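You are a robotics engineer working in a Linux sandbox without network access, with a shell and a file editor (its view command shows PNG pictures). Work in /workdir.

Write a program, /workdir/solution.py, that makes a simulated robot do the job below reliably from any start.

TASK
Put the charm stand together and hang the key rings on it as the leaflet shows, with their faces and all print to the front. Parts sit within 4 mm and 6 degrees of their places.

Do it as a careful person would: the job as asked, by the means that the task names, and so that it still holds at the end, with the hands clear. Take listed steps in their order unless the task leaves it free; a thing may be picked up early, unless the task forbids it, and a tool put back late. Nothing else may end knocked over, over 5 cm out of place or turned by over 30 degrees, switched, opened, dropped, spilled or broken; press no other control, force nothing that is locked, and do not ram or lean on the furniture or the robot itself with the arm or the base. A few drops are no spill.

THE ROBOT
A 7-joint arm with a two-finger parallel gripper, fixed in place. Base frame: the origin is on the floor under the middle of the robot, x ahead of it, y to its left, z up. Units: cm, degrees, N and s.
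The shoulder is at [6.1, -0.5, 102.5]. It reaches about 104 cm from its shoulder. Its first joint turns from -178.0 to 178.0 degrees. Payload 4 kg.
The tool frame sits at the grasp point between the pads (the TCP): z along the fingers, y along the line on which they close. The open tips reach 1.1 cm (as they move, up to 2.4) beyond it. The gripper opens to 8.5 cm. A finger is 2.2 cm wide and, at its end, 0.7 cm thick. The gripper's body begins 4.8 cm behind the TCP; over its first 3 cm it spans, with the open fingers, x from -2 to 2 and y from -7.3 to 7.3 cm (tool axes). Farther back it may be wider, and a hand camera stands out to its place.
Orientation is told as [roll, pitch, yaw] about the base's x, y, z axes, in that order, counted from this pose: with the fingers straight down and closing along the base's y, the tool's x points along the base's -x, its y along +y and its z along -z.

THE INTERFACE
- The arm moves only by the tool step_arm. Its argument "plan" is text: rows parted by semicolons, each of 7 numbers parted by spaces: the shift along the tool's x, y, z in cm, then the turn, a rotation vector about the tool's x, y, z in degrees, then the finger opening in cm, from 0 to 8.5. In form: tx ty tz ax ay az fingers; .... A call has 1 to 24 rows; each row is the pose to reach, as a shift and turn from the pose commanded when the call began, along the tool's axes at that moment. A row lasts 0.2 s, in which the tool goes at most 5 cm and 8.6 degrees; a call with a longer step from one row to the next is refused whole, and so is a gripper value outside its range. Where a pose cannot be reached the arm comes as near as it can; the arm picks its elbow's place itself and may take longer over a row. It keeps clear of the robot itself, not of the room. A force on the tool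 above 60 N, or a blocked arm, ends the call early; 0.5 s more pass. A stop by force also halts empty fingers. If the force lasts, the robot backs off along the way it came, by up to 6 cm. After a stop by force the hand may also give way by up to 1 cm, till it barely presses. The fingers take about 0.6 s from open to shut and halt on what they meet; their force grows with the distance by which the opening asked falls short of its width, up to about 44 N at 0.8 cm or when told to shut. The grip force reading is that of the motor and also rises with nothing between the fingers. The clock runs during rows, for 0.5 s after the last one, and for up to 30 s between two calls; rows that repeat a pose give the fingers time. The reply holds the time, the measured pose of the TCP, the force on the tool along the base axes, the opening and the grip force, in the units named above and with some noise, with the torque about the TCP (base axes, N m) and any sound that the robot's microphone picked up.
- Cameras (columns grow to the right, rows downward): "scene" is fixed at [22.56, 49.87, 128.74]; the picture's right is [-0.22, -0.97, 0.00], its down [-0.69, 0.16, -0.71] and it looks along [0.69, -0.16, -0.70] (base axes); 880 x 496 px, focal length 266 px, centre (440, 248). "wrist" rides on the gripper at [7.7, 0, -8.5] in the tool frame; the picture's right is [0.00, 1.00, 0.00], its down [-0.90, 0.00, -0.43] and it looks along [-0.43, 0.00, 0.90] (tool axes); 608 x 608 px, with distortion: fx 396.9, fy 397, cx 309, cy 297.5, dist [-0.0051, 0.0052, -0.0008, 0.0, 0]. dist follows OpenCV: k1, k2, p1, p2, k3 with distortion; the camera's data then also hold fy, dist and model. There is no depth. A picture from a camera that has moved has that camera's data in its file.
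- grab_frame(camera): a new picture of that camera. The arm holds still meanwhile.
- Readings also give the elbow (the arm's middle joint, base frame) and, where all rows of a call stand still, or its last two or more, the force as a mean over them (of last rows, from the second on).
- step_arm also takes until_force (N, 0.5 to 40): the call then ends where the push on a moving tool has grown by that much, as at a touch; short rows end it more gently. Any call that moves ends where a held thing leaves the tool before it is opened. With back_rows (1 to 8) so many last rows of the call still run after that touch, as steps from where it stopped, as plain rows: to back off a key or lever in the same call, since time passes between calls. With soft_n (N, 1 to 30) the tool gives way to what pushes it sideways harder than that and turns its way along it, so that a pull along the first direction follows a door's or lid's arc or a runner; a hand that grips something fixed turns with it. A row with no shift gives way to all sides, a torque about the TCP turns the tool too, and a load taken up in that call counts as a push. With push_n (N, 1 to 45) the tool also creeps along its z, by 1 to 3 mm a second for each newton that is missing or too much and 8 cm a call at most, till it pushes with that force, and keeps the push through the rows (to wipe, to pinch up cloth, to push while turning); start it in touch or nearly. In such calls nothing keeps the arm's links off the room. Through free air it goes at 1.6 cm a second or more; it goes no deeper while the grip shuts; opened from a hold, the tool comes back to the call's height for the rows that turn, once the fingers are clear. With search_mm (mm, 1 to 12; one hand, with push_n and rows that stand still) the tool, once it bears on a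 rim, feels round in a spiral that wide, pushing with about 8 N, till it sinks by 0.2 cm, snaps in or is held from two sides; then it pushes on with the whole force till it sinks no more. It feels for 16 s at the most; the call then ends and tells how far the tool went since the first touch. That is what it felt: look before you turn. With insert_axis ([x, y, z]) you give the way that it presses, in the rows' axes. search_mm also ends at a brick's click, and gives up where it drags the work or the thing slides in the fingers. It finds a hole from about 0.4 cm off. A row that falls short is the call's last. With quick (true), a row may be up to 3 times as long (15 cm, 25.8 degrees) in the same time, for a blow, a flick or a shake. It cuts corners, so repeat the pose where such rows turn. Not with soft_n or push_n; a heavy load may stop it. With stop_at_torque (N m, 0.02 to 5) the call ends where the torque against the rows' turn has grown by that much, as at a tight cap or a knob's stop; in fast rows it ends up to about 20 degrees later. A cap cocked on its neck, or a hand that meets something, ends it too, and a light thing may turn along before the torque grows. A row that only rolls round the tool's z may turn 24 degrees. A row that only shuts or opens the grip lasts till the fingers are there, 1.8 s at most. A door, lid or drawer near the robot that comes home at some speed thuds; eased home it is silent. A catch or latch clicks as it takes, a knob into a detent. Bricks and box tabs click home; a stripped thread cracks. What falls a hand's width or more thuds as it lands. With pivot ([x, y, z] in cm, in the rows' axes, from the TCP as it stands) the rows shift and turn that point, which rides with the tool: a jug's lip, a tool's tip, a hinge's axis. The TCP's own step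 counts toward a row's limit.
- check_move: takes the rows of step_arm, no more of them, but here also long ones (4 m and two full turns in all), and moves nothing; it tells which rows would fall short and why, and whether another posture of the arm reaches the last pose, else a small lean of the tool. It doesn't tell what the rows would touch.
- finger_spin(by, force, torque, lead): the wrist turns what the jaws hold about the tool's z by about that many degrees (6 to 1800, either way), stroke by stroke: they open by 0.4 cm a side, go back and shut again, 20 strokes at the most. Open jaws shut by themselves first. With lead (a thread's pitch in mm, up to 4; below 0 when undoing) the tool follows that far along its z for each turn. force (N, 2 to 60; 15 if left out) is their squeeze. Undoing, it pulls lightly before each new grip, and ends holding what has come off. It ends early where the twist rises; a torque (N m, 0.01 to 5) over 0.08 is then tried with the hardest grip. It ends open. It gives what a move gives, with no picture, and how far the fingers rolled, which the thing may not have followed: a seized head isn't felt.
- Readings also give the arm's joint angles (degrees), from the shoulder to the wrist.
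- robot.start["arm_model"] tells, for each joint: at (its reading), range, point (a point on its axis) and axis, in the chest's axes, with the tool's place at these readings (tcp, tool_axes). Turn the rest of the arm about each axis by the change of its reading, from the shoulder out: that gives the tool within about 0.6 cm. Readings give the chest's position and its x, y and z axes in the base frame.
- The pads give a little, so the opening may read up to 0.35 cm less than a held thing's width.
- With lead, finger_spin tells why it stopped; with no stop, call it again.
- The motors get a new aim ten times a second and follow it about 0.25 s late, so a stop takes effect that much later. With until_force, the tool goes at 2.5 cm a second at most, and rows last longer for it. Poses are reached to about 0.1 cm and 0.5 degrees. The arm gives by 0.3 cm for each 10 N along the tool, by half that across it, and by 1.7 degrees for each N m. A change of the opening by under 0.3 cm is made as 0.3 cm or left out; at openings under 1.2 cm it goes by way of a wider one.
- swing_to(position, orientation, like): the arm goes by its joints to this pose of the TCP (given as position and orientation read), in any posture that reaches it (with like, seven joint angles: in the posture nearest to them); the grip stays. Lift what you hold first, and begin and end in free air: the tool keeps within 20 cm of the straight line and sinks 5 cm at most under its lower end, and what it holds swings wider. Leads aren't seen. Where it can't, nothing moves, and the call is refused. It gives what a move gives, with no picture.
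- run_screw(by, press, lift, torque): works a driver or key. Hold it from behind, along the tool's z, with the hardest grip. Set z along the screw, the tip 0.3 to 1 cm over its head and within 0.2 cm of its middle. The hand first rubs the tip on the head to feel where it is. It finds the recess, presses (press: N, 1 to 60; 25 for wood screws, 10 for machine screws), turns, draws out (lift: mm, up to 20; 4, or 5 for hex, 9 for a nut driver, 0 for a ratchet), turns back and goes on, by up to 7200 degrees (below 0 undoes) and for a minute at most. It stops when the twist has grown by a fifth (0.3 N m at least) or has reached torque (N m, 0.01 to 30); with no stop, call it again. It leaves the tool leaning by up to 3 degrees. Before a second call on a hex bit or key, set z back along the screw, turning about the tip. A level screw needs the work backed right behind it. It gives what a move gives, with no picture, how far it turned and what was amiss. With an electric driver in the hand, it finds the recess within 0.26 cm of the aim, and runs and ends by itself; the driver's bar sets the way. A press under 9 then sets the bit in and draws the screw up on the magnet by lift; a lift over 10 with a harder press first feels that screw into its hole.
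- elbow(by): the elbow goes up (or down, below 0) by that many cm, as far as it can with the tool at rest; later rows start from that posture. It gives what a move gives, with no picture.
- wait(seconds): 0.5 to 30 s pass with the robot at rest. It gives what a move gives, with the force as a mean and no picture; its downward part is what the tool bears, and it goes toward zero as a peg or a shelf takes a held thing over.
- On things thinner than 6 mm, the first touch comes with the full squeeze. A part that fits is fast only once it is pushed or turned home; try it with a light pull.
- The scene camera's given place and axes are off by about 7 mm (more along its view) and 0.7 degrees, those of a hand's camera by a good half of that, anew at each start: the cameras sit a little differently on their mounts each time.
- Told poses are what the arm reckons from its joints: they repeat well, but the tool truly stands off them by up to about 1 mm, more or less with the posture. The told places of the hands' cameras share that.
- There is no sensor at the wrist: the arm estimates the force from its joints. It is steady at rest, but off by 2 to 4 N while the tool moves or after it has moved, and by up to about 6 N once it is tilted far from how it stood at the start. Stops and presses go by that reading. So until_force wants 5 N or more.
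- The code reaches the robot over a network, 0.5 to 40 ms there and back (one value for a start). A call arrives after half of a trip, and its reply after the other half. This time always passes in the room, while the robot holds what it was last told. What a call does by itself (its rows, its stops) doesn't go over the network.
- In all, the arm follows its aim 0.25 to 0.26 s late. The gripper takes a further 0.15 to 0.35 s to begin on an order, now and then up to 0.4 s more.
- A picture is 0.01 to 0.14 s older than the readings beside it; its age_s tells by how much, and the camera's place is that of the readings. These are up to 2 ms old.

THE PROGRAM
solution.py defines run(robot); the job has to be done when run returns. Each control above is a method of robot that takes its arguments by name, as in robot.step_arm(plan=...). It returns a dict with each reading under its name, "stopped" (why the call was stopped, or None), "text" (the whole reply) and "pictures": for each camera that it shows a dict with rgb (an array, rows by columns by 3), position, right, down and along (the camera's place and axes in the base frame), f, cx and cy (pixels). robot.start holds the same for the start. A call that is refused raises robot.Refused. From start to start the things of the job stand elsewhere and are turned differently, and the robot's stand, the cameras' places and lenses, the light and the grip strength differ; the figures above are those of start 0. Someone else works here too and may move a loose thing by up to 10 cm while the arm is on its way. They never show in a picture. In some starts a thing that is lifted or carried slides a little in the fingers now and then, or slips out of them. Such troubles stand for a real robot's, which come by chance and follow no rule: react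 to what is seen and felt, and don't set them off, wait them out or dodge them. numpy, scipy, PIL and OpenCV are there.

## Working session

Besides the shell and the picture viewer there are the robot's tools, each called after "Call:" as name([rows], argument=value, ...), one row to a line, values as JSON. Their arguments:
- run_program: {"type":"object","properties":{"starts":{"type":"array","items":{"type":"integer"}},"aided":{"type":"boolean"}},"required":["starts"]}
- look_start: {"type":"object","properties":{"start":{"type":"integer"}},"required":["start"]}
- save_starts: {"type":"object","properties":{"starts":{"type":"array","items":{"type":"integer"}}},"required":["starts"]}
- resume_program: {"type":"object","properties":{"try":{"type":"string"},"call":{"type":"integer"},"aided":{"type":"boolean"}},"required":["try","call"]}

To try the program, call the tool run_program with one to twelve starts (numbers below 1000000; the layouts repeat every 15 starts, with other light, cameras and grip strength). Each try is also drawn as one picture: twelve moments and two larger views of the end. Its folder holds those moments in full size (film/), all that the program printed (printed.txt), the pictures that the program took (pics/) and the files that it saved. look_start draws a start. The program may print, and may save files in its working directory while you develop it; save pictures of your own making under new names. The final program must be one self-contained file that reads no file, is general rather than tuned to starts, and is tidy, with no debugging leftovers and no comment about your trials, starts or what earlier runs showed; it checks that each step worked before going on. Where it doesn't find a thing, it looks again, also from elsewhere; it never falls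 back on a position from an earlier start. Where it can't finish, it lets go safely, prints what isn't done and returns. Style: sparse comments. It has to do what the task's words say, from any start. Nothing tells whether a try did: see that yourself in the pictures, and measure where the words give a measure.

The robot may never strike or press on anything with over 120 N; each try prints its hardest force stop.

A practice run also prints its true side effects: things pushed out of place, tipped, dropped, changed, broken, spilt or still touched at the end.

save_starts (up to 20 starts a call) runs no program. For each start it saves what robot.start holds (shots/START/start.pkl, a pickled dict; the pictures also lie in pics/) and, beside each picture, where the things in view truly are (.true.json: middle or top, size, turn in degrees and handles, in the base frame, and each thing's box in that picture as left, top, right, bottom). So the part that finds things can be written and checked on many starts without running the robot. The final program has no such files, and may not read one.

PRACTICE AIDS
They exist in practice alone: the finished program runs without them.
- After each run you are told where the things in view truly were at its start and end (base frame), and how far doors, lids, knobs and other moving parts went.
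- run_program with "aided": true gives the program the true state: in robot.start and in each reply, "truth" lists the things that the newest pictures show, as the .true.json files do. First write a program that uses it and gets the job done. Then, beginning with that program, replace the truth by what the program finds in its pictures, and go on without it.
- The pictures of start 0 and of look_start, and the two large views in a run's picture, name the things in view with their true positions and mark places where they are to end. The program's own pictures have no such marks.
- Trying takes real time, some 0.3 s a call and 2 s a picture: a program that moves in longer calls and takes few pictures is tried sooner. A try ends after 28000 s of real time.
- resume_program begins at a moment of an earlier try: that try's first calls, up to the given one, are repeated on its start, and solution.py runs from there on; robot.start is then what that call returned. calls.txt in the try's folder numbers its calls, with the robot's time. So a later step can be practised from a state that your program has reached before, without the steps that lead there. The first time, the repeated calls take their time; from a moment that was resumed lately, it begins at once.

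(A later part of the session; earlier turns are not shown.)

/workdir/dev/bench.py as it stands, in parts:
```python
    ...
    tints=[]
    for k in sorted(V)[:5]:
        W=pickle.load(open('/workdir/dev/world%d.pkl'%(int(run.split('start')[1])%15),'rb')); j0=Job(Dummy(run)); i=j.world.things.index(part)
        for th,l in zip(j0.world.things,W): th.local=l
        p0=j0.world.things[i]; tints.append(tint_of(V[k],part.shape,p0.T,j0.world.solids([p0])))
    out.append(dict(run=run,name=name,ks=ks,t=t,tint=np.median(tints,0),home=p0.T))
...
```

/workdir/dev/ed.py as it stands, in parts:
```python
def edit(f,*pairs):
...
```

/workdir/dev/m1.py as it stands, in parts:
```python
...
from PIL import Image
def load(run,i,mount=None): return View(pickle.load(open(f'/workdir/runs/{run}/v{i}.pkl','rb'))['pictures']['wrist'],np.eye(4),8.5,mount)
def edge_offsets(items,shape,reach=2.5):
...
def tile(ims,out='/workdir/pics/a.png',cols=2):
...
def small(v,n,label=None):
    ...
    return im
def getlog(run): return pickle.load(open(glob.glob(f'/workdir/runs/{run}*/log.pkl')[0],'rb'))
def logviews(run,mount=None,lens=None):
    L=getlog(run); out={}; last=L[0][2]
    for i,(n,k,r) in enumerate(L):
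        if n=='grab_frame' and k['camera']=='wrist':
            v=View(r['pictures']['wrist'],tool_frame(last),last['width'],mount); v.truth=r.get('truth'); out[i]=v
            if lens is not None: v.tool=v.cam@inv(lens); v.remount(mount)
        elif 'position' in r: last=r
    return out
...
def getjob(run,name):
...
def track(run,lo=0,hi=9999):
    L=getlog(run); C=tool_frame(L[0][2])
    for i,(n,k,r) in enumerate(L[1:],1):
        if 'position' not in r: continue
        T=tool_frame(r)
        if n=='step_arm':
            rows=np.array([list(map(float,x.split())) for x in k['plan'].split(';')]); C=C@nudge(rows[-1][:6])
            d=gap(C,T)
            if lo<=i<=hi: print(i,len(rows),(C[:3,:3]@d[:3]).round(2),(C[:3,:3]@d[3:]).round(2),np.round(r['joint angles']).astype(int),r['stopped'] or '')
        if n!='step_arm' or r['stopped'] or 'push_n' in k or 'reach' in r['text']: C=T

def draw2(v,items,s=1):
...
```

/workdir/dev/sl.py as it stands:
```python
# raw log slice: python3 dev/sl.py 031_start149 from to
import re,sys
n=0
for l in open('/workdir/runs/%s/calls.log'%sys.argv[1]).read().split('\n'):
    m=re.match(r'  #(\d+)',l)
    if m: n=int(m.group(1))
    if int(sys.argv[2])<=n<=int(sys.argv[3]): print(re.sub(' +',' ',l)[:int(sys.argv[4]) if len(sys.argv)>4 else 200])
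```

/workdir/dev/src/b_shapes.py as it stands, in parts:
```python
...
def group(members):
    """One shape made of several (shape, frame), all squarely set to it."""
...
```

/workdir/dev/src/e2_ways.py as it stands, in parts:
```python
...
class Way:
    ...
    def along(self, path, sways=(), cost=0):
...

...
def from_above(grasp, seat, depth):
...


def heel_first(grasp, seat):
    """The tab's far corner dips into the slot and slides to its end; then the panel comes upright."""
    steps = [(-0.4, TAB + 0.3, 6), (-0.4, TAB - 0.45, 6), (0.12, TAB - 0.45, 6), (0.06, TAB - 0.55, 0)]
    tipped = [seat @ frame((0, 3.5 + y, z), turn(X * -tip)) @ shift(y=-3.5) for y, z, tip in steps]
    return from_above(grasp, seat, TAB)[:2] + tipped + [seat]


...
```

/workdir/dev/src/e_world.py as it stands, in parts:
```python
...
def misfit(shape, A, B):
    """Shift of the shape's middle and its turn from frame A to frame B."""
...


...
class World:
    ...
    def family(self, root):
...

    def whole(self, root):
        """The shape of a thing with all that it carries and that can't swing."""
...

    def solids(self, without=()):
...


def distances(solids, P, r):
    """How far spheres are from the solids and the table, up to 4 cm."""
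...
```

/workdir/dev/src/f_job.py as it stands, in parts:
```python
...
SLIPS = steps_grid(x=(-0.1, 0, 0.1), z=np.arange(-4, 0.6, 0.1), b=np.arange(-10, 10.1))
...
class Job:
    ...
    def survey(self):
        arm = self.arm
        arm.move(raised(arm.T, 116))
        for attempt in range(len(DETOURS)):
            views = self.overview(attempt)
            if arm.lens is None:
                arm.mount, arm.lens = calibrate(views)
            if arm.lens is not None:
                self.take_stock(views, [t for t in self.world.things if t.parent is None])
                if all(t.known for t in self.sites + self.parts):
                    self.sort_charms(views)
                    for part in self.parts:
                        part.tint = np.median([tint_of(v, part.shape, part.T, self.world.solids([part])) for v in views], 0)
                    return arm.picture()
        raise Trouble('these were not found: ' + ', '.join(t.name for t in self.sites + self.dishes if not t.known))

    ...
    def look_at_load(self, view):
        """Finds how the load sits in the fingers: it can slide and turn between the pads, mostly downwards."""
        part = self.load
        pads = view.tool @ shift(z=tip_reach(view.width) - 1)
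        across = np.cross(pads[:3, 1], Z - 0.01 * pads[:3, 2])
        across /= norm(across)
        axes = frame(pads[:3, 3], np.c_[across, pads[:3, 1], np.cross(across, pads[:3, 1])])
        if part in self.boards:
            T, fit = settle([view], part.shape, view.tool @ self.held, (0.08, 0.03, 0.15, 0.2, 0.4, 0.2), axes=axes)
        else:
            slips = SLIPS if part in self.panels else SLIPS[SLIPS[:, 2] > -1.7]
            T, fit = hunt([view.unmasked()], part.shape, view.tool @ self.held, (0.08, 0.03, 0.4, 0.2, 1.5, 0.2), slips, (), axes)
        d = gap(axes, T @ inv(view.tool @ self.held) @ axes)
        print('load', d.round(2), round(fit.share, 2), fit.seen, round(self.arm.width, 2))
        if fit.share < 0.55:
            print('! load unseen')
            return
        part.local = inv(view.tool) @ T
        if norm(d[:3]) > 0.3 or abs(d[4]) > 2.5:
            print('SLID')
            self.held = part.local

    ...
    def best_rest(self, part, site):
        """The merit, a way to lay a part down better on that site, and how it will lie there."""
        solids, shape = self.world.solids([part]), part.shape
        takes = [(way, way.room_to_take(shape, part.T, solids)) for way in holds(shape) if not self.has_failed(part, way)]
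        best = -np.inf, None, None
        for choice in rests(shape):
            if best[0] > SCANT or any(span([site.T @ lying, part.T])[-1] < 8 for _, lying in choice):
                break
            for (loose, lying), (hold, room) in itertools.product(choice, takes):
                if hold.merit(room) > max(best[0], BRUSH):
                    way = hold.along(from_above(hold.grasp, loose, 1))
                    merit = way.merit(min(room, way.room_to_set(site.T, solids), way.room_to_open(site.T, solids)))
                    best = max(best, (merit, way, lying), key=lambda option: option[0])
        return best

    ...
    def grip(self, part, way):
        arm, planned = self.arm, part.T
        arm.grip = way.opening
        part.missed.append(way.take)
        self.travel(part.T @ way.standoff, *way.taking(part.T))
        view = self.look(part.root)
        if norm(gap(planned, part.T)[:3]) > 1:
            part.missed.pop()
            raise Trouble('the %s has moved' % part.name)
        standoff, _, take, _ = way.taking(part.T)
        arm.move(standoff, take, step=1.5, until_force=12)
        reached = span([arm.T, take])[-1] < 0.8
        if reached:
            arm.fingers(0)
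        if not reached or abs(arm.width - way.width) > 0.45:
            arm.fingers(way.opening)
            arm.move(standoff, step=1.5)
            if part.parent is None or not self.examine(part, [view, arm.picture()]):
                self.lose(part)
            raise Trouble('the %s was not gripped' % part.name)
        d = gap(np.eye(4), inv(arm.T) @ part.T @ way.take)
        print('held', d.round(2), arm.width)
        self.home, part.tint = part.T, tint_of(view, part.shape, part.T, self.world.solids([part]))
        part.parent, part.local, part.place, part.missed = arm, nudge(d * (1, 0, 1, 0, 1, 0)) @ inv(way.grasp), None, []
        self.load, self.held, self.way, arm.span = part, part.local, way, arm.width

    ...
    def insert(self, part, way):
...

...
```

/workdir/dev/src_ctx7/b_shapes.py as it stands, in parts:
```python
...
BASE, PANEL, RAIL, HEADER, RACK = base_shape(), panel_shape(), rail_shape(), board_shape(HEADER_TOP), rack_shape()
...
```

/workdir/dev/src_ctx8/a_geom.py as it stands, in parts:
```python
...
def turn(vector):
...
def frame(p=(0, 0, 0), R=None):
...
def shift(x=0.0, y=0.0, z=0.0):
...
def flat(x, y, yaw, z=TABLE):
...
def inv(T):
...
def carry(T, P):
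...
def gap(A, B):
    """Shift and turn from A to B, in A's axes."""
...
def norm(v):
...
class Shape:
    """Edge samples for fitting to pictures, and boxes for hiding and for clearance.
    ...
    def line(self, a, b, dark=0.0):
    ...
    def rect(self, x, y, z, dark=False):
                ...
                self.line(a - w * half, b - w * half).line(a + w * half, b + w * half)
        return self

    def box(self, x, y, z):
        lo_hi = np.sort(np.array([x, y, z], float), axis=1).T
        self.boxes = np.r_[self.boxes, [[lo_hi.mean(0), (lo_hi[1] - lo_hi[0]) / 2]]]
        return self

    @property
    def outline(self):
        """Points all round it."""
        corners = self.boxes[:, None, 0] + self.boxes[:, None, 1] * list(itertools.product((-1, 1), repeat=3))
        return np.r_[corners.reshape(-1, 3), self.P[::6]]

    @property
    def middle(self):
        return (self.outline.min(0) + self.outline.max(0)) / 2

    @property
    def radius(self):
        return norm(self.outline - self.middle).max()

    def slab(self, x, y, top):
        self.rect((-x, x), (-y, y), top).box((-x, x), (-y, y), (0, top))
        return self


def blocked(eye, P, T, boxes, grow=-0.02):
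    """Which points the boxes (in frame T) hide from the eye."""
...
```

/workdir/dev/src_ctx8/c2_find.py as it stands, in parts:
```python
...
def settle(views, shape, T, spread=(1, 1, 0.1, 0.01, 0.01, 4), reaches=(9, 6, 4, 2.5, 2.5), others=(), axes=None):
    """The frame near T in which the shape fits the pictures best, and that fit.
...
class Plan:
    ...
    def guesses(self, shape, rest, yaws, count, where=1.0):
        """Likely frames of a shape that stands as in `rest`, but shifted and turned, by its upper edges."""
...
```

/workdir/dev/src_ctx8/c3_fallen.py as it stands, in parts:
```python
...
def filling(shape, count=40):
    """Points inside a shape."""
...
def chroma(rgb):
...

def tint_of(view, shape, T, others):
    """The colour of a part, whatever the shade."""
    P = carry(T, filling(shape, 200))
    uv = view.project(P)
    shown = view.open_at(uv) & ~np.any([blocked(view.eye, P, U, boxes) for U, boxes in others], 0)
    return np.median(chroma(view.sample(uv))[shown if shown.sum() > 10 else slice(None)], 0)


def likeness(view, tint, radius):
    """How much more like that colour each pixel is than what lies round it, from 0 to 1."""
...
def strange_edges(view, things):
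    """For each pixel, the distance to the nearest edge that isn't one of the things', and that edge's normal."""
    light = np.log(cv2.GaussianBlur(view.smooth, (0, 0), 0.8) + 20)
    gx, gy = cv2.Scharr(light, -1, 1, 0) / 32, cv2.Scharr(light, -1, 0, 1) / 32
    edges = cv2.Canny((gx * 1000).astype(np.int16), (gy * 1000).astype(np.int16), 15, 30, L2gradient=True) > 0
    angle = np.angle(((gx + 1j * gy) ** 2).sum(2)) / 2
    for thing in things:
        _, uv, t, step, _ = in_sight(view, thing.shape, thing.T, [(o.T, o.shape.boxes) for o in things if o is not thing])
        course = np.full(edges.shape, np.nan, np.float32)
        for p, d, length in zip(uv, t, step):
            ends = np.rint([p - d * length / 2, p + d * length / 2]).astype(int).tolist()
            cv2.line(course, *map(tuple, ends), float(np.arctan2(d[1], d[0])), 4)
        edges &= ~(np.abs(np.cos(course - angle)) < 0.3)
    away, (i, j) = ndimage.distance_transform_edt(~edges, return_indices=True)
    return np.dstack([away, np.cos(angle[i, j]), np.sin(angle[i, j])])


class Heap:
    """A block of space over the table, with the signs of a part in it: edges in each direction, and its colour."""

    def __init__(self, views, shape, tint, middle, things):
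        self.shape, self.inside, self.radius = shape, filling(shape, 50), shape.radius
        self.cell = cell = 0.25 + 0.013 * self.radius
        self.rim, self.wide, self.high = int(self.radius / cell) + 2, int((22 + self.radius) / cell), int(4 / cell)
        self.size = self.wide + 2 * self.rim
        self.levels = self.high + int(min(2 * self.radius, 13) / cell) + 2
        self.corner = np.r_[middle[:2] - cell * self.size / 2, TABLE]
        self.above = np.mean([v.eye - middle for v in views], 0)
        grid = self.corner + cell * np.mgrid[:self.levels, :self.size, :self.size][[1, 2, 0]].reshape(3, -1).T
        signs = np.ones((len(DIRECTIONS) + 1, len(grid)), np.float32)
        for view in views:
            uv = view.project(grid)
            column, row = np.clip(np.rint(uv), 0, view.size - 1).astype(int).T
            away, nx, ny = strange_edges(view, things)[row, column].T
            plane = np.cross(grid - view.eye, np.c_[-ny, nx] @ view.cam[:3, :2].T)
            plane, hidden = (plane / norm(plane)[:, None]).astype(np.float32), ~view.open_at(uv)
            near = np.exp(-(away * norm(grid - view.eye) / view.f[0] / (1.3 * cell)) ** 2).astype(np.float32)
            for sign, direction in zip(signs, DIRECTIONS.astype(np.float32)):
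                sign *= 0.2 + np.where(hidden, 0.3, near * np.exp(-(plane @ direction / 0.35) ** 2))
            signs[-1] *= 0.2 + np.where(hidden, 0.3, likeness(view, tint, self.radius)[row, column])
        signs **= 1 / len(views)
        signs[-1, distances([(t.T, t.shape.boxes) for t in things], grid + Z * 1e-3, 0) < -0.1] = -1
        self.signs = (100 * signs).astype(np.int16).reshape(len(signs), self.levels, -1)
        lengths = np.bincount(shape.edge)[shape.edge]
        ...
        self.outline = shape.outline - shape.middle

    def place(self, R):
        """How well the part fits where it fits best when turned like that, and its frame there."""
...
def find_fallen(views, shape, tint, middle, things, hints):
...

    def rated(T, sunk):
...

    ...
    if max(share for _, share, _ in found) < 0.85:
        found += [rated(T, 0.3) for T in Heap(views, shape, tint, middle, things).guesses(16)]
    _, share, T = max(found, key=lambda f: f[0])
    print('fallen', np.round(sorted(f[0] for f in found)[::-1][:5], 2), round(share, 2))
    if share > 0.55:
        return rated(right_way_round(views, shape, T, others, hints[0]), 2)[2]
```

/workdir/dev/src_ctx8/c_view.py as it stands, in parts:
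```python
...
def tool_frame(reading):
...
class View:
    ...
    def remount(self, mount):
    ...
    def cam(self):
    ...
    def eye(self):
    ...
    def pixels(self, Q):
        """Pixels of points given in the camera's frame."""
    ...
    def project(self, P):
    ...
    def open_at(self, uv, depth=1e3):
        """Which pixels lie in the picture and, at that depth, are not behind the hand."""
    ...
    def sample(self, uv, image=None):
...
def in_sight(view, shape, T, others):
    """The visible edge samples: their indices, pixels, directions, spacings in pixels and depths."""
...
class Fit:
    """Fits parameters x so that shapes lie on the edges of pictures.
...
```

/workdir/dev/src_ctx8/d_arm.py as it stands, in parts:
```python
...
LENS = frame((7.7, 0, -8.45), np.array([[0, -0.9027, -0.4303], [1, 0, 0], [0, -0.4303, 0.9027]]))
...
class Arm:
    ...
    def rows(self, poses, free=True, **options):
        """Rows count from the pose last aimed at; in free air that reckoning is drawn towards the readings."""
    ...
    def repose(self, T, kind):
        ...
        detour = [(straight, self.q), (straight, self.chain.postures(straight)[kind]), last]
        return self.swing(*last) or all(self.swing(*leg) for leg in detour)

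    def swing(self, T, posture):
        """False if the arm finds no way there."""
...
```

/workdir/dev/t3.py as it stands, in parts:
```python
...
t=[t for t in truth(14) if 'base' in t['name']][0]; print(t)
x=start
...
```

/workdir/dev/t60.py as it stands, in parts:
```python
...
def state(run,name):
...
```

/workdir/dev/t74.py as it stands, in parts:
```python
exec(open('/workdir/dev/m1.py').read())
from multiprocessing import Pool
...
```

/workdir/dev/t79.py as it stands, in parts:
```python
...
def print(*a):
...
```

```bash
cd /workdir && cat > dev/t80.py <<'E'
exec(open('/workdir/dev/t79.py').read().split("def one")[0])
FULL=group([(RAIL,np.eye(4)),(RAIL_PEGS,np.eye(4))]); FULL.boxes=RAIL_PEGS.boxes; FULL.pitch=.25
def one(o):
    j,V,part=state(o['run'],o['name']); vs=[V[k] for k in o['ks']]; t=o['t']; t0=time.time()
    things=[th for th in j.world.things if th is not part and th.local is not None and th.known]; others=[(t.T,t.shape.boxes) for t in things]
    mid=np.r_[t['centre'][:2],75]+(2,-3,0); out=[o['run']+o['name']+' %d'%t['tilt']]
    def rate(G,S=RAIL):
        T,f=settle(vs,S,G,(.5,.5,.5,8,8,8),others=others,axes=G@frame(RAIL.middle))
        return round(f.snugness,2),round(f.share,2),round(norm(carry(T,RAIL.middle)-t['centre']),1),round(np.degrees(np.arccos(T[2,2]))-t['tilt']),round(distances(others,carry(T,RAIL.outline),0).min(),1)
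    H=Heap(vs,RAIL,o['tint'],mid,things); Gs=H.guesses(16)
    for S in (RAIL,FULL):
      tr=max((rate(flat(*t['centre'][:2],t['yaw']+f,t['centre'][2])@frame(R=turn(X*s*t['tilt']))@frame(-RAIL.middle),S) for s in(-1,1) for f in (0,180)))
      out.append('true %s'%(tr,))
    Ut=max((flat(*t['centre'][:2],t['yaw']+f,t['centre'][2])@frame(R=turn(X*s*t['tilt']))@frame(-RAIL.middle) for s in(-1,1) for f in (0,180)),key=rate)
    out.append('heap true %.0f %s best %.0f'%(H.place(Ut[:3,:3])[0],misfit(RAIL,Ut,H.place(Ut[:3,:3])[1])[:3].round(1),H.place(Gs[0][:3,:3])[0]))
    out.append('guess %s'%(max(map(rate,Gs)),))
    out.append('rolls %s'%(max(rate(H.place(Gs[0][:3,:3]@turn(X*a))[1]) for a in range(0,360,15)),))
    return '\n   '.join(out).replace('np.float64','')
for r in Pool(2).map(one,[o for o in B if o['run']+o['name'] in ('031_start149L0','032_start149L1','032_start150L0','032_start151L0','032_start151L1','032_start151L3')],1): _p(r)
E
export OMP_NUM_THREADS=1; time python3 dev/t80.py
```

```text
031_start149L0 119
   true ((0.6), (0.86), (0.2), 1, (-0.0))
   true ((0.56), (0.81), (0.2), 1, (-0.0))
   heap true 52 [-0.2 -0.1  0.3] best 60
   guess ((0.31), (0.37), (20.5), -115, (-0.9))
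   rolls ((0.31), (0.38), (20.8), -114, (-0.7))
032_start149L1 110
   true ((0.61), (0.87), (0.1), 1, (-0.2))
   true ((0.6), (0.88), (0.1), 0, (-0.2))
   heap true 49 [0.2 0.  0.1] best 54
   guess ((0.34), (0.46), (4.8), -93, (0.9))
   rolls ((0.48), (0.61), (13.8), -41, (-0.8))
032_start150L0 33
   true ((0.85), (0.99), (0.1), -1, (-0.0))
   true ((0.75), (0.96), (0.1), -1, (-0.0))
   heap true 61 [-0.1 -0.   0.5] best 71
   guess ((0.43), (0.59), (1.0), -28, (-0.3))
   rolls ((0.85), (0.99), (0.1), -1, (-0.0))
032_start151L0 130
   true ((0.48), (0.75), (0.5), 0, (-0.2))
   true ((0.48), (0.76), (0.5), 0, (-0.2))
   heap true 51 [-0.2 -0.1 -0.3] best 62
   guess ((0.4), (0.55), (2.1), -21, (0.5))
   rolls ((0.48), (0.75), (2.5), 0, (0.7))
032_start151L1 130
   true ((0.48), (0.7), (0.3), 0, (0.0))
   true ((0.49), (0.73), (0.3), 0, (0.0))
   heap true 53 [ 0.2 -0.  -0.1] best 58
   guess ((0.28), (0.38), (16.1), -115, (0.8))
   rolls ((0.29), (0.36), (20.1), -125, (-0.1))
032_start151L3 64
   true ((0.44), (0.56), (1.0), 20, (-0.9))
   true ((0.38), (0.52), (0.8), 19, (-0.8))
   heap true 76 [-0.1  0.1 -0.3] best 78
   guess ((0.44), (0.57), (1.0), 20, (-0.9))
   rolls ((0.44), (0.57), (1.0), 20, (-0.9))
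real	0m55.253s
user	1m43.457s
sys	0m2.727s
```

```bash
cd /workdir && cat > dev/t81.py <<'E'
exec(open('/workdir/dev/m1.py').read())
allv=[]
for d in sorted(glob.glob('/workdir/runs/03[12]_*'))+sorted(glob.glob('/workdir/runs/026_*'))[:4]:
    L=pickle.load(open(d+'/log.pkl','rb')); last=L[0][2]; rows=[]
    for i,(n,k,r) in enumerate(L):
        if n=='grab_frame' and k['camera']=='wrist':
            p=r['pictures']['wrist']; u,_,vt=np.linalg.svd(np.array([p['right'],p['down'],p['along']]).T); rows.append((i,gap(tool_frame(last)@LENS,frame(p['position'],u@vt)),p.get('age_s'),last['joint angles']))
        elif 'position' in r: last=r
    m=np.median([r[1] for r in rows],0)
    bad=[(i,round(norm((g-m)[:3]),2),round(norm((g-m)[3:]),2),a) for i,g,a,q in rows if norm((g-m)[:3])>.12 or norm((g-m)[3:])>.3]
    print(d[-12:],len(rows),str(bad).replace('np.float64',''))
j,V=getjob('032_start151','L3')
for k in (206,209,212):
    T,f=settle([V[k]],j.world.whole(j.board_block),j.board_block.T,(1,1,.01,.01,.01,2)); T2,f2=settle([V[k]],j.world.whole(j.rack),j.rack.T,(1,1,.01,.01,.01,2)); print(k,(T-j.board_block.T)[:3,3].round(2),round(f.share,2),(T2-j.rack.T)[:3,3].round(2),round(f2.share,2))
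E
python3 dev/t81.py | cut -c1-330; python3 dev/sl.py 032_start151 203 212 200 | grep '#'
```

```text
031_start143 62 [(114, (0.13), (0.14), 0.015), (162, (0.12), (0.05), 0.023)]
031_start144 36 [(136, (0.15), (0.07), 0.032), (140, (0.13), (0.05), 0.047)]
031_start145 86 [(61, (0.14), (0.04), 0.04)]
031_start146 44 [(175, (0.13), (0.09), 0.053)]
031_start147 64 [(158, (0.15), (0.07), 0.051)]
031_start148 62 []
031_start149 44 [(23, (0.14), (0.1), 0.078), (25, (0.14), (0.07), 0.092)]
031_start150 37 [(101, (0.14), (0.13), 0.026), (146, (0.14), (0.18), 0.033), (150, (0.12), (0.15), 0.034)]
032_start143 61 [(118, (0.15), (0.08), 0.041)]
032_start144 97 [(79, (0.15), (0.04), 0.025), (97, (0.16), (0.1), 0.024), (307, (0.13), (0.09), 0.026), (311, (0.14), (0.1), 0.047)]
032_start146 42 []
032_start149 56 [(23, (0.13), (0.14), 0.103), (162, (0.14), (0.14), 0.084)]
032_start150 68 []
032_start151 69 [(290, (0.12), (0.2), 0.024)]
026_start131 119 []
026_start132 124 [(402, (0.13), (0.04), 0.023)]
026_start133 114 []
026_start134 8 []
206 [-0.07 -0.06 -0.  ] 0.81 [0.05 0.07 0.  ] 0.25
209 [ 0.23 -0.2  -0.01] 0.77 [-0.38  0.46 -0.  ] 0.31
212 [ 0.03  0.02 -0.01] 0.83 [-0.21  0.09 -0.  ] 0.3
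 #203 step_ until_force=15 t=452 p=[29.53, 37.12, 91.48] w=0.00 F=[1, 1, -2] q=[64, 14, 4, 126, 14, 14, -23] 
 #205 step_ t=456 p=[30.92, 18.16, 93.74] w=8.53 F=[0, 1, -2] q=[-66, 56, -90, 139, 26, 21, 49] 
 #208 step_ t=458 p=[27.7, 31.64, 101.49] w=8.53 F=[0, 1, -1] q=[-59, -2, -109, 115, -5, 43, 8] 
 #211 step_ t=461 p=[21.24, 28.79, 98.41] w=8.53 F=[1, 1, -1] q= 
```

```bash
cd /workdir && cat dev/t62.py | head -12; python3 dev/t62.py 032_start144:128,132,139,142,145; python3 - <<'E'
import pickle
L=pickle.load(open('/workdir/runs/032_start144/log.pkl','rb'))
for i in range(124,146):
    t=[(x['centre'],x['yaw'],x['tilt']) for x in L[i][2].get('truth',[]) if 'rail' in x['name'] and x['centre'][2]>80]
    print(i,L[i][0],t,[l for l in L[i][2].get('text','').split('\n') if 'sound' in l or 'thud' in l])
E
```

```text
exec(open('/workdir/dev/m1.py').read())
ims=[]
for a in sys.argv[1:]:
    run,ks=a.split(':'); V=logviews(run)
    for k in ks.split(','):
        k=max(i for i in V if i<=int(k)); ims.append(small(V[k],380,run[-3:]+' %d'%k))
tile(ims,cols=min(4,len(ims)))
124 grab_frame [([55.4, 42.9, 98.2], -3.0, 90)] []
125 step_arm [([55.4, 42.9, 98.2], -3.0, 90)] []
126 step_arm [([55.4, 42.9, 98.2], -3.0, 90)] []
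127 step_arm [([55.3, 42.8, 101.7], -3.0, 90)] []
128 grab_frame [([55.3, 42.8, 101.7], -3.0, 90)] []
129 check_move [([55.3, 42.8, 101.7], -3.0, 90)] []
130 step_arm [([52.2, 43.0, 102.7], 1.0, 48)] []
131 step_arm [([51.3, 42.9, 97.8], -3.0, 90)] []
132 grab_frame [([51.3, 42.9, 97.8], -3.0, 90)] []
133 step_arm [([55.1, 42.6, 96.8], -3.0, 90)] []
134 step_arm [([55.1, 42.6, 95.5], -4.0, 90)] []
135 step_arm [([53.8, 42.7, 94.9], -4.0, 90)] []
136 step_arm [([50.7, 43.1, 89.8], -3.0, 91)] []
137 check_move [([50.7, 43.1, 89.8], -3.0, 91)] []
138 step_arm [([50.7, 43.1, 89.8], -3.0, 91)] []
139 grab_frame [([50.7, 43.1, 89.8], -3.0, 91)] []
140 check_move [([50.7, 43.1, 89.8], -3.0, 91)] []
141 step_arm [([50.7, 43.1, 89.8], -3.0, 91)] []
142 grab_frame [([50.7, 43.1, 89.8], -3.0, 91)] []
143 check_move [([50.7, 43.1, 89.8], -3.0, 91)] []
144 step_arm [([50.7, 43.1, 89.8], -3.0, 91)] []
145 grab_frame [([50.7, 43.1, 89.8], -3.0, 91)] []
```

View /workdir/pics/a.png

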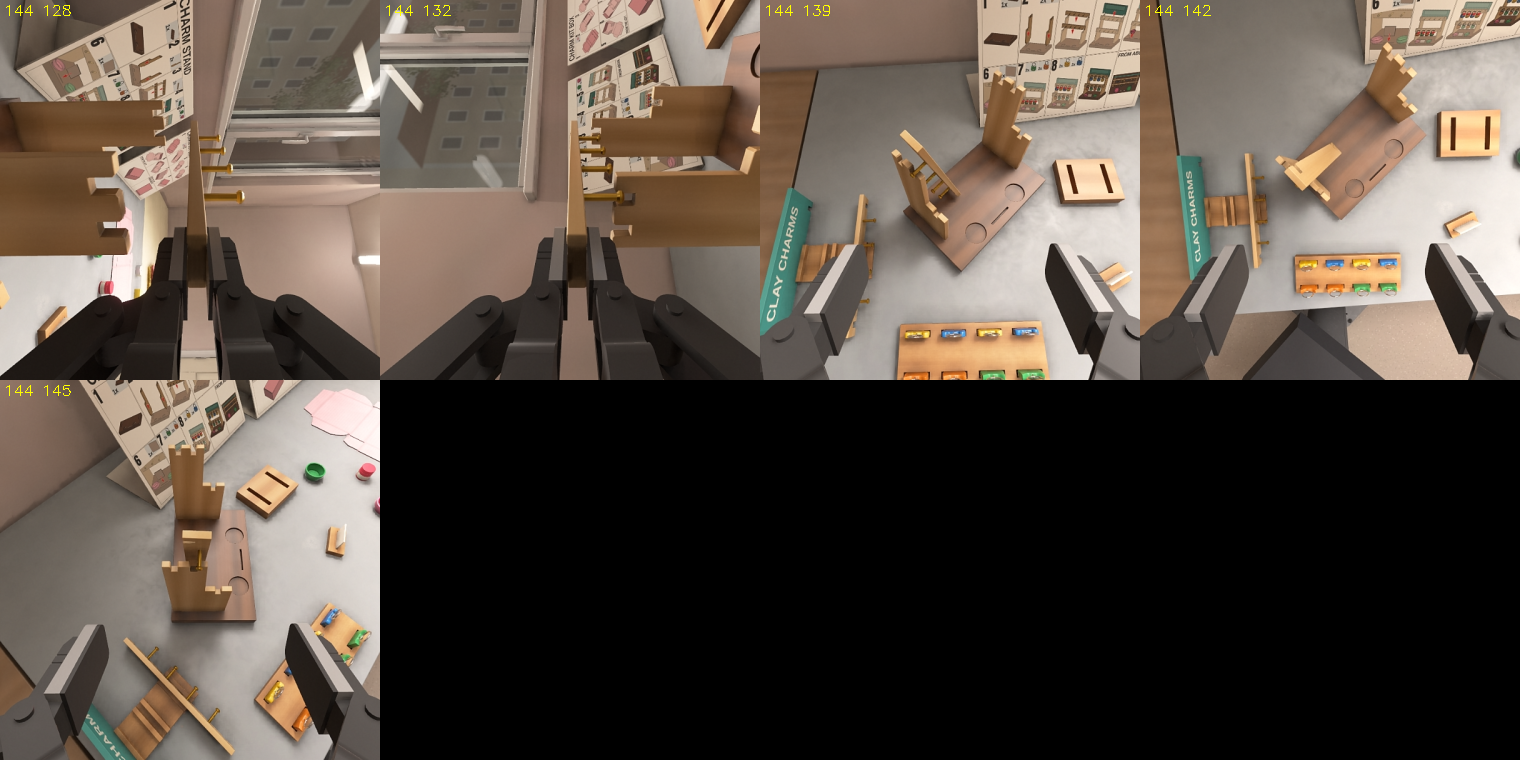

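```bash
cd /workdir && python3 - <<'E'
import pickle
for run,rg in (('032_start144',range(128,138)),('032_start143',range(166,176))):
  L=pickle.load(open(f'/workdir/runs/{run}/log.pkl','rb'))
  for i in rg:
    if L[i][0]=='step_arm': print(i,L[i][2]['position'],L[i][2]['width'],L[i][2]['orientation'],[(x['name'][-4:],x['centre'],x['yaw'],x['tilt']) for x in L[i][2].get('truth',[]) if ('rail' in x['name'] and x['centre'][2]>80) or 'panel' in x['name'] ])
E
```

```text
130 [38.41, 43.65, 103.18] 0.87 [-93.1, 41.7, 89.2] [('anel', [67.6, 41.4, 85.4], -3.0, 0), ('anel', [45.2, 42.5, 85.4], -3.0, 0), ('rail', [52.2, 43.0, 102.7], 1.0, 48)]
131 [37.52, 43.73, 99.22] 0.87 [-89.8, -0.1, 86.6] [('anel', [67.6, 41.4, 85.4], -3.0, 0), ('anel', [45.2, 42.5, 85.4], -3.0, 0), ('rail', [51.3, 42.9, 97.8], -3.0, 90)]
133 [41.31, 43.5, 98.18] 0.87 [-90.5, -0.1, 86.7] [('anel', [69.6, 41.0, 85.4], -4.0, 0), ('anel', [47.8, 42.5, 85.5], -4.0, 4), ('rail', [55.1, 42.6, 96.8], -3.0, 90)]
134 [41.32, 43.51, 96.88] 0.87 [-90.6, -0.1, 86.6] [('anel', [69.6, 41.0, 85.4], -4.0, 0), ('anel', [47.9, 42.5, 85.5], -4.0, 4), ('rail', [55.1, 42.6, 95.5], -4.0, 90)]
135 [41.36, 43.51, 96.9] 2.17 [-90.5, 0.0, 86.6] [('anel', [69.6, 41.0, 85.4], -4.0, 0), ('anel', [47.3, 42.5, 85.5], -4.0, 0), ('rail', [53.8, 42.7, 94.9], -4.0, 90)]
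136 [34.41, 43.89, 96.8] 2.11 [-90.5, -0.1, 86.6] [('anel', [69.6, 41.0, 85.4], -4.0, 0), ('anel', [47.5, 42.5, 85.5], -4.0, 2), ('rail', [50.7, 43.1, 89.8], -3.0, 91)]
166 [45.88, 46.17, 96.85] 2.12 [-90.2, -0.2, 60.5] [('anel', [74.0, 29.0, 85.4], -30.0, 0), ('anel', [54.5, 40.0, 85.4], -30.0, 0), ('rail', [64.0, 35.9, 95.5], -29.0, 90)]
172 [42.18, 41.83, 113.68] 8.53 [-37.9, 56.5, 170.2] [('anel', [74.0, 29.0, 85.4], -30.0, 0), ('anel', [54.5, 40.0, 85.4], -30.0, 0), ('rail', [64.0, 35.9, 95.5], -29.0, 90)]
175 [46.53, 24.87, 114.32] 8.53 [0.1, 50.0, -148.4] [('anel', [74.0, 29.0, 85.4], -30.0, 0), ('anel', [54.5, 40.0, 85.4], -30.0, 0), ('rail', [64.0, 35.9, 95.5], -29.0, 90)]
```

```bash
cd /workdir && python3 - <<'E'
import sys; sys.path.insert(0,'dev')
from ed import edit
edit('c3_fallen.py','''    for thing in things:
        _, uv, t, step, _ = in_sight(view, thing.shape, thing.T, [(o.T, o.shape.boxes) for o in things if o is not thing])
''','''    for thing, shape in [(t, shape) for t in things for shape in (t.shape, t.shape.flanks)]:
        _, uv, t, step, _ = in_sight(view, shape, thing.T, [(o.T, o.shape.boxes) for o in things if o is not thing])
''','''class Heap:''','''def covered(view, things):
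    """Where the picture shows one of the things."""
    mask = np.zeros(view.rgb.shape[:2], np.uint8)
    for thing in things:
        for Q in carry(inv(view.cam) @ thing.T, thing.shape.corners):
            if Q[:, 2].min() > 1:
                cv2.fillConvexPoly(mask, cv2.convexHull(np.rint(view.pixels(Q)).astype(np.int32)), 1)
    return mask > 0


class Heap:''','''            signs[-1] *= 0.2 + np.where(hidden, 0.3, likeness(view, tint, self.radius)[row, column])
''','''            like = np.minimum(likeness(view, tint, self.radius), 1 - 0.7 * covered(view, things))
            signs[-1] *= 0.2 + np.where(hidden, 0.3, like[row, column])
''','''        found += [rated(T, 0.3) for T in Heap(views, shape, tint, middle, things).guesses(16)]
''','''        heap = Heap(views, shape, tint, middle, things)
        found += [rated(T, 0.3) for T in heap.guesses(16)]
        R = max(found, key=lambda f: f[0])[2][:3, :3]
        found += [rated(heap.place(R @ turn(X * roll))[1], 0.3) for roll in range(0, 360, 15)]
''','share > 0.55:','share > 0.66:')
edit('a_geom.py','''    @property
    def outline(self):
        """Points all round it."""
        corners = self.boxes[:, None, 0] + self.boxes[:, None, 1] * list(itertools.product((-1, 1), repeat=3))
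        return np.r_[corners.reshape(-1, 3), self.P[::6]]
''','''    @property
    def corners(self):
        return self.boxes[:, None, 0] + self.boxes[:, None, 1] * list(itertools.product((-1, 1), repeat=3))

    @property
    def outline(self):
        """Points all round it."""
        return np.r_[self.corners.reshape(-1, 3), self.P[::6]]

    @property
    def flanks(self):
        """The lower edges of its first box."""
        (x, y, z), s = self.corners[0, ::7].T, Shape()
        s.boxes = self.boxes
        return s.rect(x, y, z[0])
''')
edit('e2_ways.py','''def heel_first(''','''def straight_down(seat):
    return [shift(z=z) @ seat for z in (5, 3.5, 1.3, 0)]


def heel_first(''')
edit('f_job.py','hold.along(from_above(hold.grasp, loose, 1))','hold.along(straight_down(loose))',
'''        if part in self.boards:
            T, fit = settle([view], part.shape, view.tool @ self.held, (0.08, 0.03, 0.15, 0.2, 0.4, 0.2), axes=axes)
        else:
            slips = SLIPS if part in self.panels else SLIPS[SLIPS[:, 2] > -1.7]
''','''        if part in self.boards:
            T, fit = settle([view], part.shape, view.tool @ self.held, (0.08, 0.03, 0.15, 0.2, 0.4, 0.2), axes=axes)
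        if part not in self.boards or fit.share < 0.55:
            slips = SLIPS if part in self.panels + self.boards else SLIPS[SLIPS[:, 2] > -1.7]
''')
edit('d_arm.py','''        return self.swing(*last) or all(self.swing(*leg) for leg in detour)
''','''        return self.swing(*last) and np.abs(self.q - last[1])[4:].max() < 90 or all(self.swing(*leg) for leg in detour)
''')
E
export OMP_NUM_THREADS=1; time python3 dev/t79.py 030_start145:L9 031_start149:L0 032_start149:L1 032_start150:L0 032_start151
```

```text
030_start145 L9 header tilt 90: NONE [0.23 0.23 0.22] 0.27 8s
031_start149 L0 rail tilt 119: 0.21 1 [0.6 0.6 0.4] 0.86 16s
032_start149 L1 rail tilt 110: NONE [0.47 0.43 0.43] 0.61 14s
032_start150 L0 rail tilt 33: 0.07 -1 [0.85 0.85 0.49] 0.99 19s
032_start151 L0 rail tilt 130: 0.50 0 [0.48 0.47 0.4 ] 0.76 19s
032_start151 L1 rail tilt 130: NONE [0.28 0.28 0.27] 0.35 16s
032_start151 L3 rail tilt 64: NONE [0.44 0.44 0.44] 0.56 19s
2 7 [0.86 0.99]
real	1m3.367s
user	1m51.441s
sys	0m3.400s
```

```bash
cd /workdir && cat > dev/t82.py <<'E'
exec(open('/workdir/dev/t79.py').read().split("def one")[0])
ims=[]
for o in [o for o in B if o['run']+':'+o['name'] in sys.argv[1:]]:
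    j,V,part=state(o['run'],o['name']); vs=[V[k] for k in o['ks']]; t=o['t']
    things=[th for th in j.world.things if th is not part and th.local is not None and th.known]
    mid=np.r_[t['centre'][:2],75]+(2,-3,0); H=Heap(vs,part.shape,o['tint'],mid,things); Gs=H.guesses(16); _p(o['tint'])
    for v in vs[:2]:
        im=v.rgb.copy()
        for G in Gs:
            a,b=v.project(carry(G,[(-13,0,1.6),(13,0,1.6)])).astype(int); cv2.line(im,tuple(map(int,a)),tuple(map(int,b)),(255,0,0),1)
        e=(strange_edges(v,things)[...,0]<1)*255; l=np.minimum(likeness(v,o['tint'],13),1-.7*covered(v,things))*255
        ims+=[small(im,400),small(np.dstack([l,e,l]).astype(np.uint8),400)]
tile(ims,cols=4)
E
python3 dev/t82.py 032_start149:L1 032_start151:L1
```

```text
[ 0.05530787  0.04337358 -0.10552907]
[ 0.02502942  0.01322269 -0.02861381]
```

View /workdir/pics/a.png

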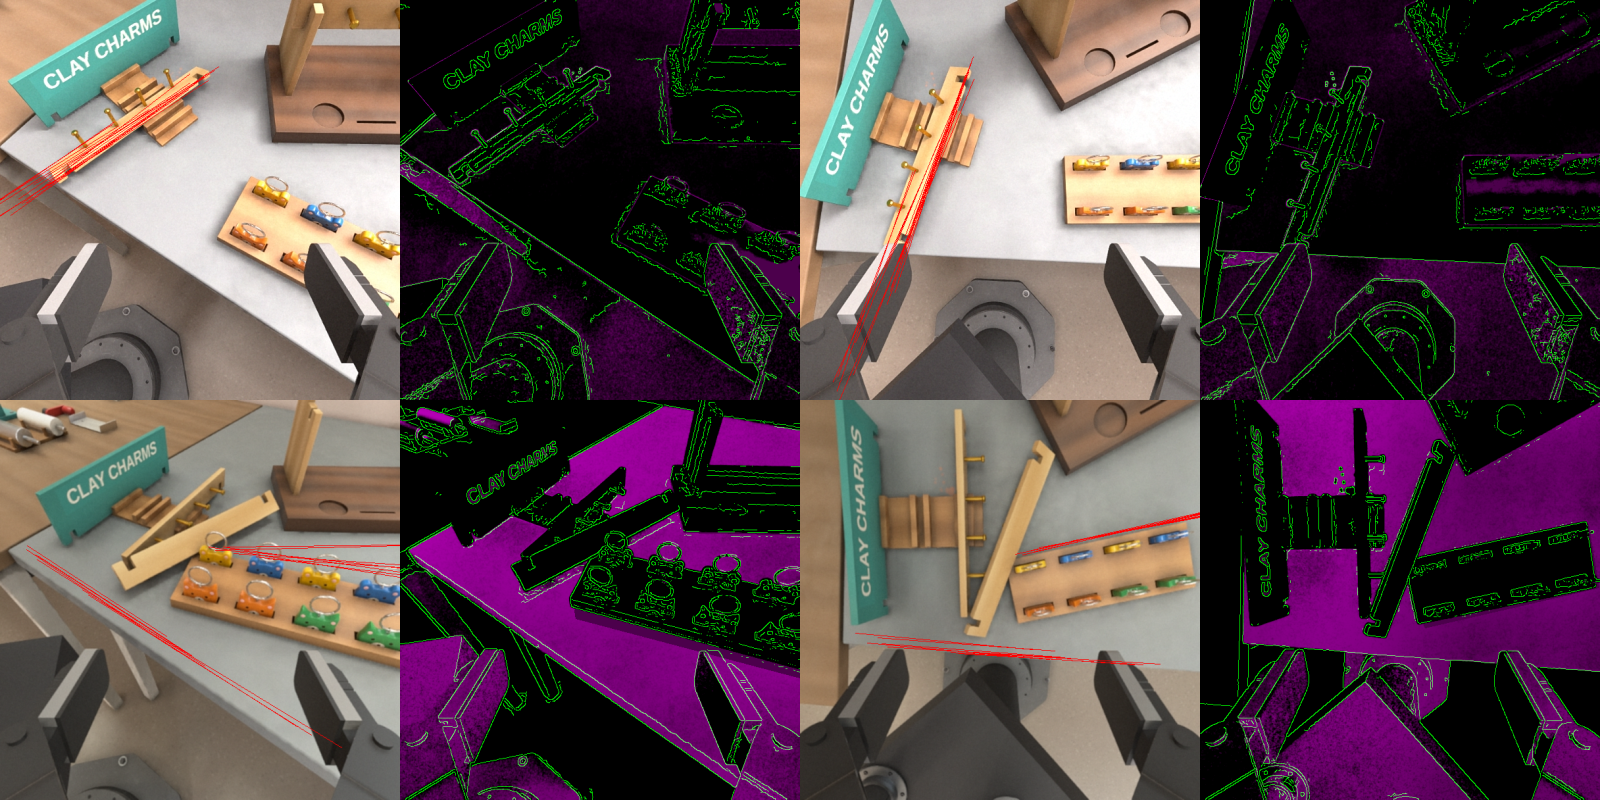

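```bash
cd /workdir && python3 - <<'E'
import sys; sys.path.insert(0,'dev')
from ed import edit
edit('c3_fallen.py','''def tint_of(view, shape, T, others):
    """The colour of a part, whatever the shade."""
    P = carry(T, filling(shape, 200))
    uv = view.project(P)
    shown = view.open_at(uv) & ~np.any([blocked(view.eye, P, U, boxes) for U, boxes in others], 0)
    return np.median(chroma(view.sample(uv))[shown if shown.sum() > 10 else slice(None)], 0)
''','''def tint_of(views, shape, T, others):
    """The colour of a part, whatever the shade."""
    P, colours = carry(T, filling(shape, 200)), []
    for view in views:
        uv = view.project(P)
        shown = view.open_at(uv) & ~np.any([blocked(view.eye, P, U, boxes) for U, boxes in others], 0)
        colours.append(chroma(view.sample(uv))[shown])
    return np.median(np.concatenate(colours), 0)
''')
edit('f_job.py','np.median([tint_of(v, part.shape, part.T, self.world.solids([part])) for v in views], 0)','tint_of(views, part.shape, part.T, self.world.solids([part]))',
'self.home, part.tint = part.T, tint_of(view, part.shape, part.T, self.world.solids([part]))','self.home = part.T')
s=open('dev/bench.py').read()
s=s.replace("for k in sorted(V)[:5]:","for k in [0]:").replace("tint_of(V[k],","tint_of([V[q] for q in sorted(V)[:5]],")
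open('dev/bench.py','w').write(s)
E
export OMP_NUM_THREADS=1; python3 dev/bench.py >/dev/null 2>&1; time python3 dev/t79.py
```

```text
030_start145 L9 header tilt 90: NONE [0.25 0.23 0.22] 0.35 8s
032_start151 L0 rail tilt 130: 0.50 0 [0.48 0.48 0.47] 0.74 20s
032_start151 L3 rail tilt 64: NONE [0.44 0.44 0.44] 0.56 18s
43 46 [0.7  0.81 0.81 0.82 0.83 0.83 0.84 0.85 0.85 0.86 0.87 0.88 0.88 0.88 0.88 0.88 0.89 0.89 0.89 0.89 0.89 0.91 0.91 0.92 0.92 0.92 0.93 0.93 0.93 0.93 0.94 0.94 0.94 0.94 0.95 0.96 0.96 0.97 0.97
 0.97 0.98 0.98 0.99]
real	6m5.676s
user	11m38.004s
sys	0m15.325s
```

```bash
cd /workdir && cat > dev/t83.py <<'E'
exec(open('/workdir/dev/t79.py').read().split("def one")[0])
def register(j,views,sites):
    wholes=[(j.world.whole(s),s.T,j.world.solids(j.world.family(s))) for s in sites]; n=2*len(views)
    def scene(x):
        return [(v,shape,T@flat(*m,0),v.cam@frame(R=turn((*t,0))),others) for v,t in zip(views,x[:n].reshape(-1,2)) for (shape,T,others),m in zip(wholes,x[n:].reshape(-1,3))]
    fit=Fit(scene,[0.1]*n+[.3,.3,1]*len(sites),(9,6,4,2.5,2.5))
    for v,t in zip(views,fit.x[:n].reshape(-1,2)): v.remount(v.mount@frame(R=turn((*t,0))))
    _p('  reg',fit.x.round(2),round(fit.share,2))
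    for s,m in zip(sites,fit.x[n:].reshape(-1,3)): s.local=s.T@flat(*m,0)
for o in [o for o in B if o['run']+':'+o['name'] in sys.argv[1:]]:
    j,V,part=state(o['run'],o['name']); vs=[V[k] for k in o['ks']]; t=o['t']
    def rate(G):
        others=j.world.solids([part]); T,f=settle(vs,RAIL,G,(.5,.5,.5,8,8,8),others=others,axes=G@frame(RAIL.middle))
        return round(f.snugness,2),round(f.share,2),(carry(T,RAIL.middle)-t['centre']).round(1).tolist(),round(np.degrees(np.arccos(T[2,2]))-t['tilt'])
    Us=[flat(*t['centre'][:2],t['yaw']+f,t['centre'][2])@frame(R=turn(X*s*t['tilt']))@frame(-RAIL.middle) for s in(-1,1) for f in (0,180)]
    _p(o['run'],o['name'],max(map(rate,Us)), [(x['name'][:5],(x['centre']-carry(th.T,th.shape.middle)).round(1).tolist()) for x in vs[0].truth for th in (j.base,j.boards[2]) if th.name in x['name']])
    register(j,vs,[s for s in j.sites if norm(s.T[:2,3]-t['centre'][:2])<35]); _p('  ',max(map(rate,Us)))
E
python3 dev/t83.py 032_start151:L0 032_start151:L1 032_start151:L3 032_start149:L1 032_start150:L0 | sed 's/np.float64//g'
```

```text
032_start149 L1 ((0.61), (0.87), [-0.0, 0.1, -0.1], 1) [('slott', [-0.0, 0.0, 0.1]), ('heade', [0.0, -0.0, 0.2])]
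  reg [-0.04 -0.11 -0.15 -0.01 -0.12  0.02  0.01 -0.01  0.04 -0.09 -0.04 -0.09 -0.03 -0.06 -0.01] 0.88
   ((0.69), (0.9), [-0.1, -0.0, -0.0], 1)
032_start150 L0 ((0.85), (0.99), [0.0, -0.0, -0.0], -1) [('slott', [0.0, -0.0, 0.1]), ('heade', [0.1, 0.0, 0.0])]
  reg [ 0.    0.02  0.07  0.    0.12 -0.01  0.02  0.06  0.07  0.06 -0.   -0.    0.02  0.04 -0.02] 0.86
   ((0.87), (0.99), [0.1, -0.0, -0.0], -1)
032_start151 L0 ((0.48), (0.75), [-0.1, 0.5, 0.0], 0) [('slott', [0.3, -0.4, -0.1]), ('heade', [0.3, -0.4, -0.1])]
  reg [ 0.11  0.23 -0.17  0.19 -0.14  0.04  0.1   0.25 -0.14 -0.14 -0.1  -0.13 -0.09  0.27 -0.    0.1  -0.02  0.09] 0.63
   ((0.65), (0.87), [-0.1, 0.4, -0.1], -1)
032_start151 L1 ((0.48), (0.7), [-0.1, 0.2, 0.1], 0) [('slott', [0.3, -0.4, -0.1]), ('heade', [0.2, -0.0, -0.1])]
  reg [ 0.03  0.03  0.14 -0.24 -0.11 -0.02  0.15  0.14 -0.44  0.01  0.05 -0.05  0.13  0.34  0.05 -0.05  0.08  0.29] 0.5
   ((0.59), (0.87), [-0.1, 0.3, 0.1], 0)
032_start151 L3 ((0.44), (0.56), [-0.6, 0.5, -0.6], 20) [('slott', [-0.1, -0.2, 0.0]), ('heade', [0.4, -0.1, 0.0])]
  reg [-0.    0.23  0.23 -0.24  0.02  0.18 -0.3   0.32  0.27  0.02 -0.13  0.01 -0.03  0.07 -0.  ] 0.49
   ((0.52), (0.73), [-0.4, 0.5, -0.6], 20)
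```

```bash
cd /workdir && cat >> dev/t83.py <<'E'
    FULL=group([(RAIL,np.eye(4)),(RAIL_PEGS,np.eye(4))]); FULL.boxes=RAIL_PEGS.boxes; FULL.pitch=.25
    others=j.world.solids([part]); U=max(Us,key=rate); ims=[]
    for S in (RAIL,FULL):
      for r in (-20,-10,0,10):
        best=[]
        for dy,dz in itertools.product((0,.3,.6),(-.2,.2)):
            G=shift(-.2,dy,dz)@U@frame(RAIL.middle,turn(X*r))@frame(-RAIL.middle); T,f=settle(vs,S,G,(.5,.5,.5,8,8,8),(4,2.5,2.5),others=others,axes=G@frame(RAIL.middle))
            best.append((round(f.snugness,2),round(f.share,2),(carry(T,RAIL.middle)-t['centre']).round(1).tolist(),round(np.degrees(np.arccos(T[2,2]))-t['tilt']),T))
        b=max(best,key=lambda b:b[0]); _p(r,b[:4])
        if S is FULL and r==0: ims=[draw2(v,[(S,b[4],others)],1.5)[120:620,250:750] for v in vs]
    tile(ims,cols=3)
E
python3 dev/t83.py 032_start151:L3 | sed 's/np.float64//g'
```

```text
032_start151 L3 ((0.44), (0.56), [-0.6, 0.5, -0.6], 20) [('slott', [-0.1, -0.2, 0.0]), ('heade', [0.4, -0.1, 0.0])]
  reg [-0.    0.23  0.23 -0.24  0.02  0.18 -0.3   0.32  0.27  0.02 -0.13  0.01 -0.03  0.07 -0.  ] 0.49
   ((0.52), (0.73), [-0.4, 0.5, -0.6], 20)
-20 ((0.61), (0.79), [-0.2, 0.2, -0.0], 1)
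-10 ((0.61), (0.79), [-0.2, 0.2, 0.0], 1)
0 ((0.61), (0.79), [-0.2, 0.2, -0.0], 1)
10 ((0.6), (0.79), [-0.2, 0.2, -0.0], 1)
-20 ((0.58), (0.76), [-0.2, 0.2, -0.0], 1)
-10 ((0.58), (0.76), [-0.2, 0.2, -0.0], 1)
0 ((0.58), (0.77), [-0.2, 0.2, -0.0], 1)
10 ((0.58), (0.77), [-0.2, 0.2, -0.0], 1)
```

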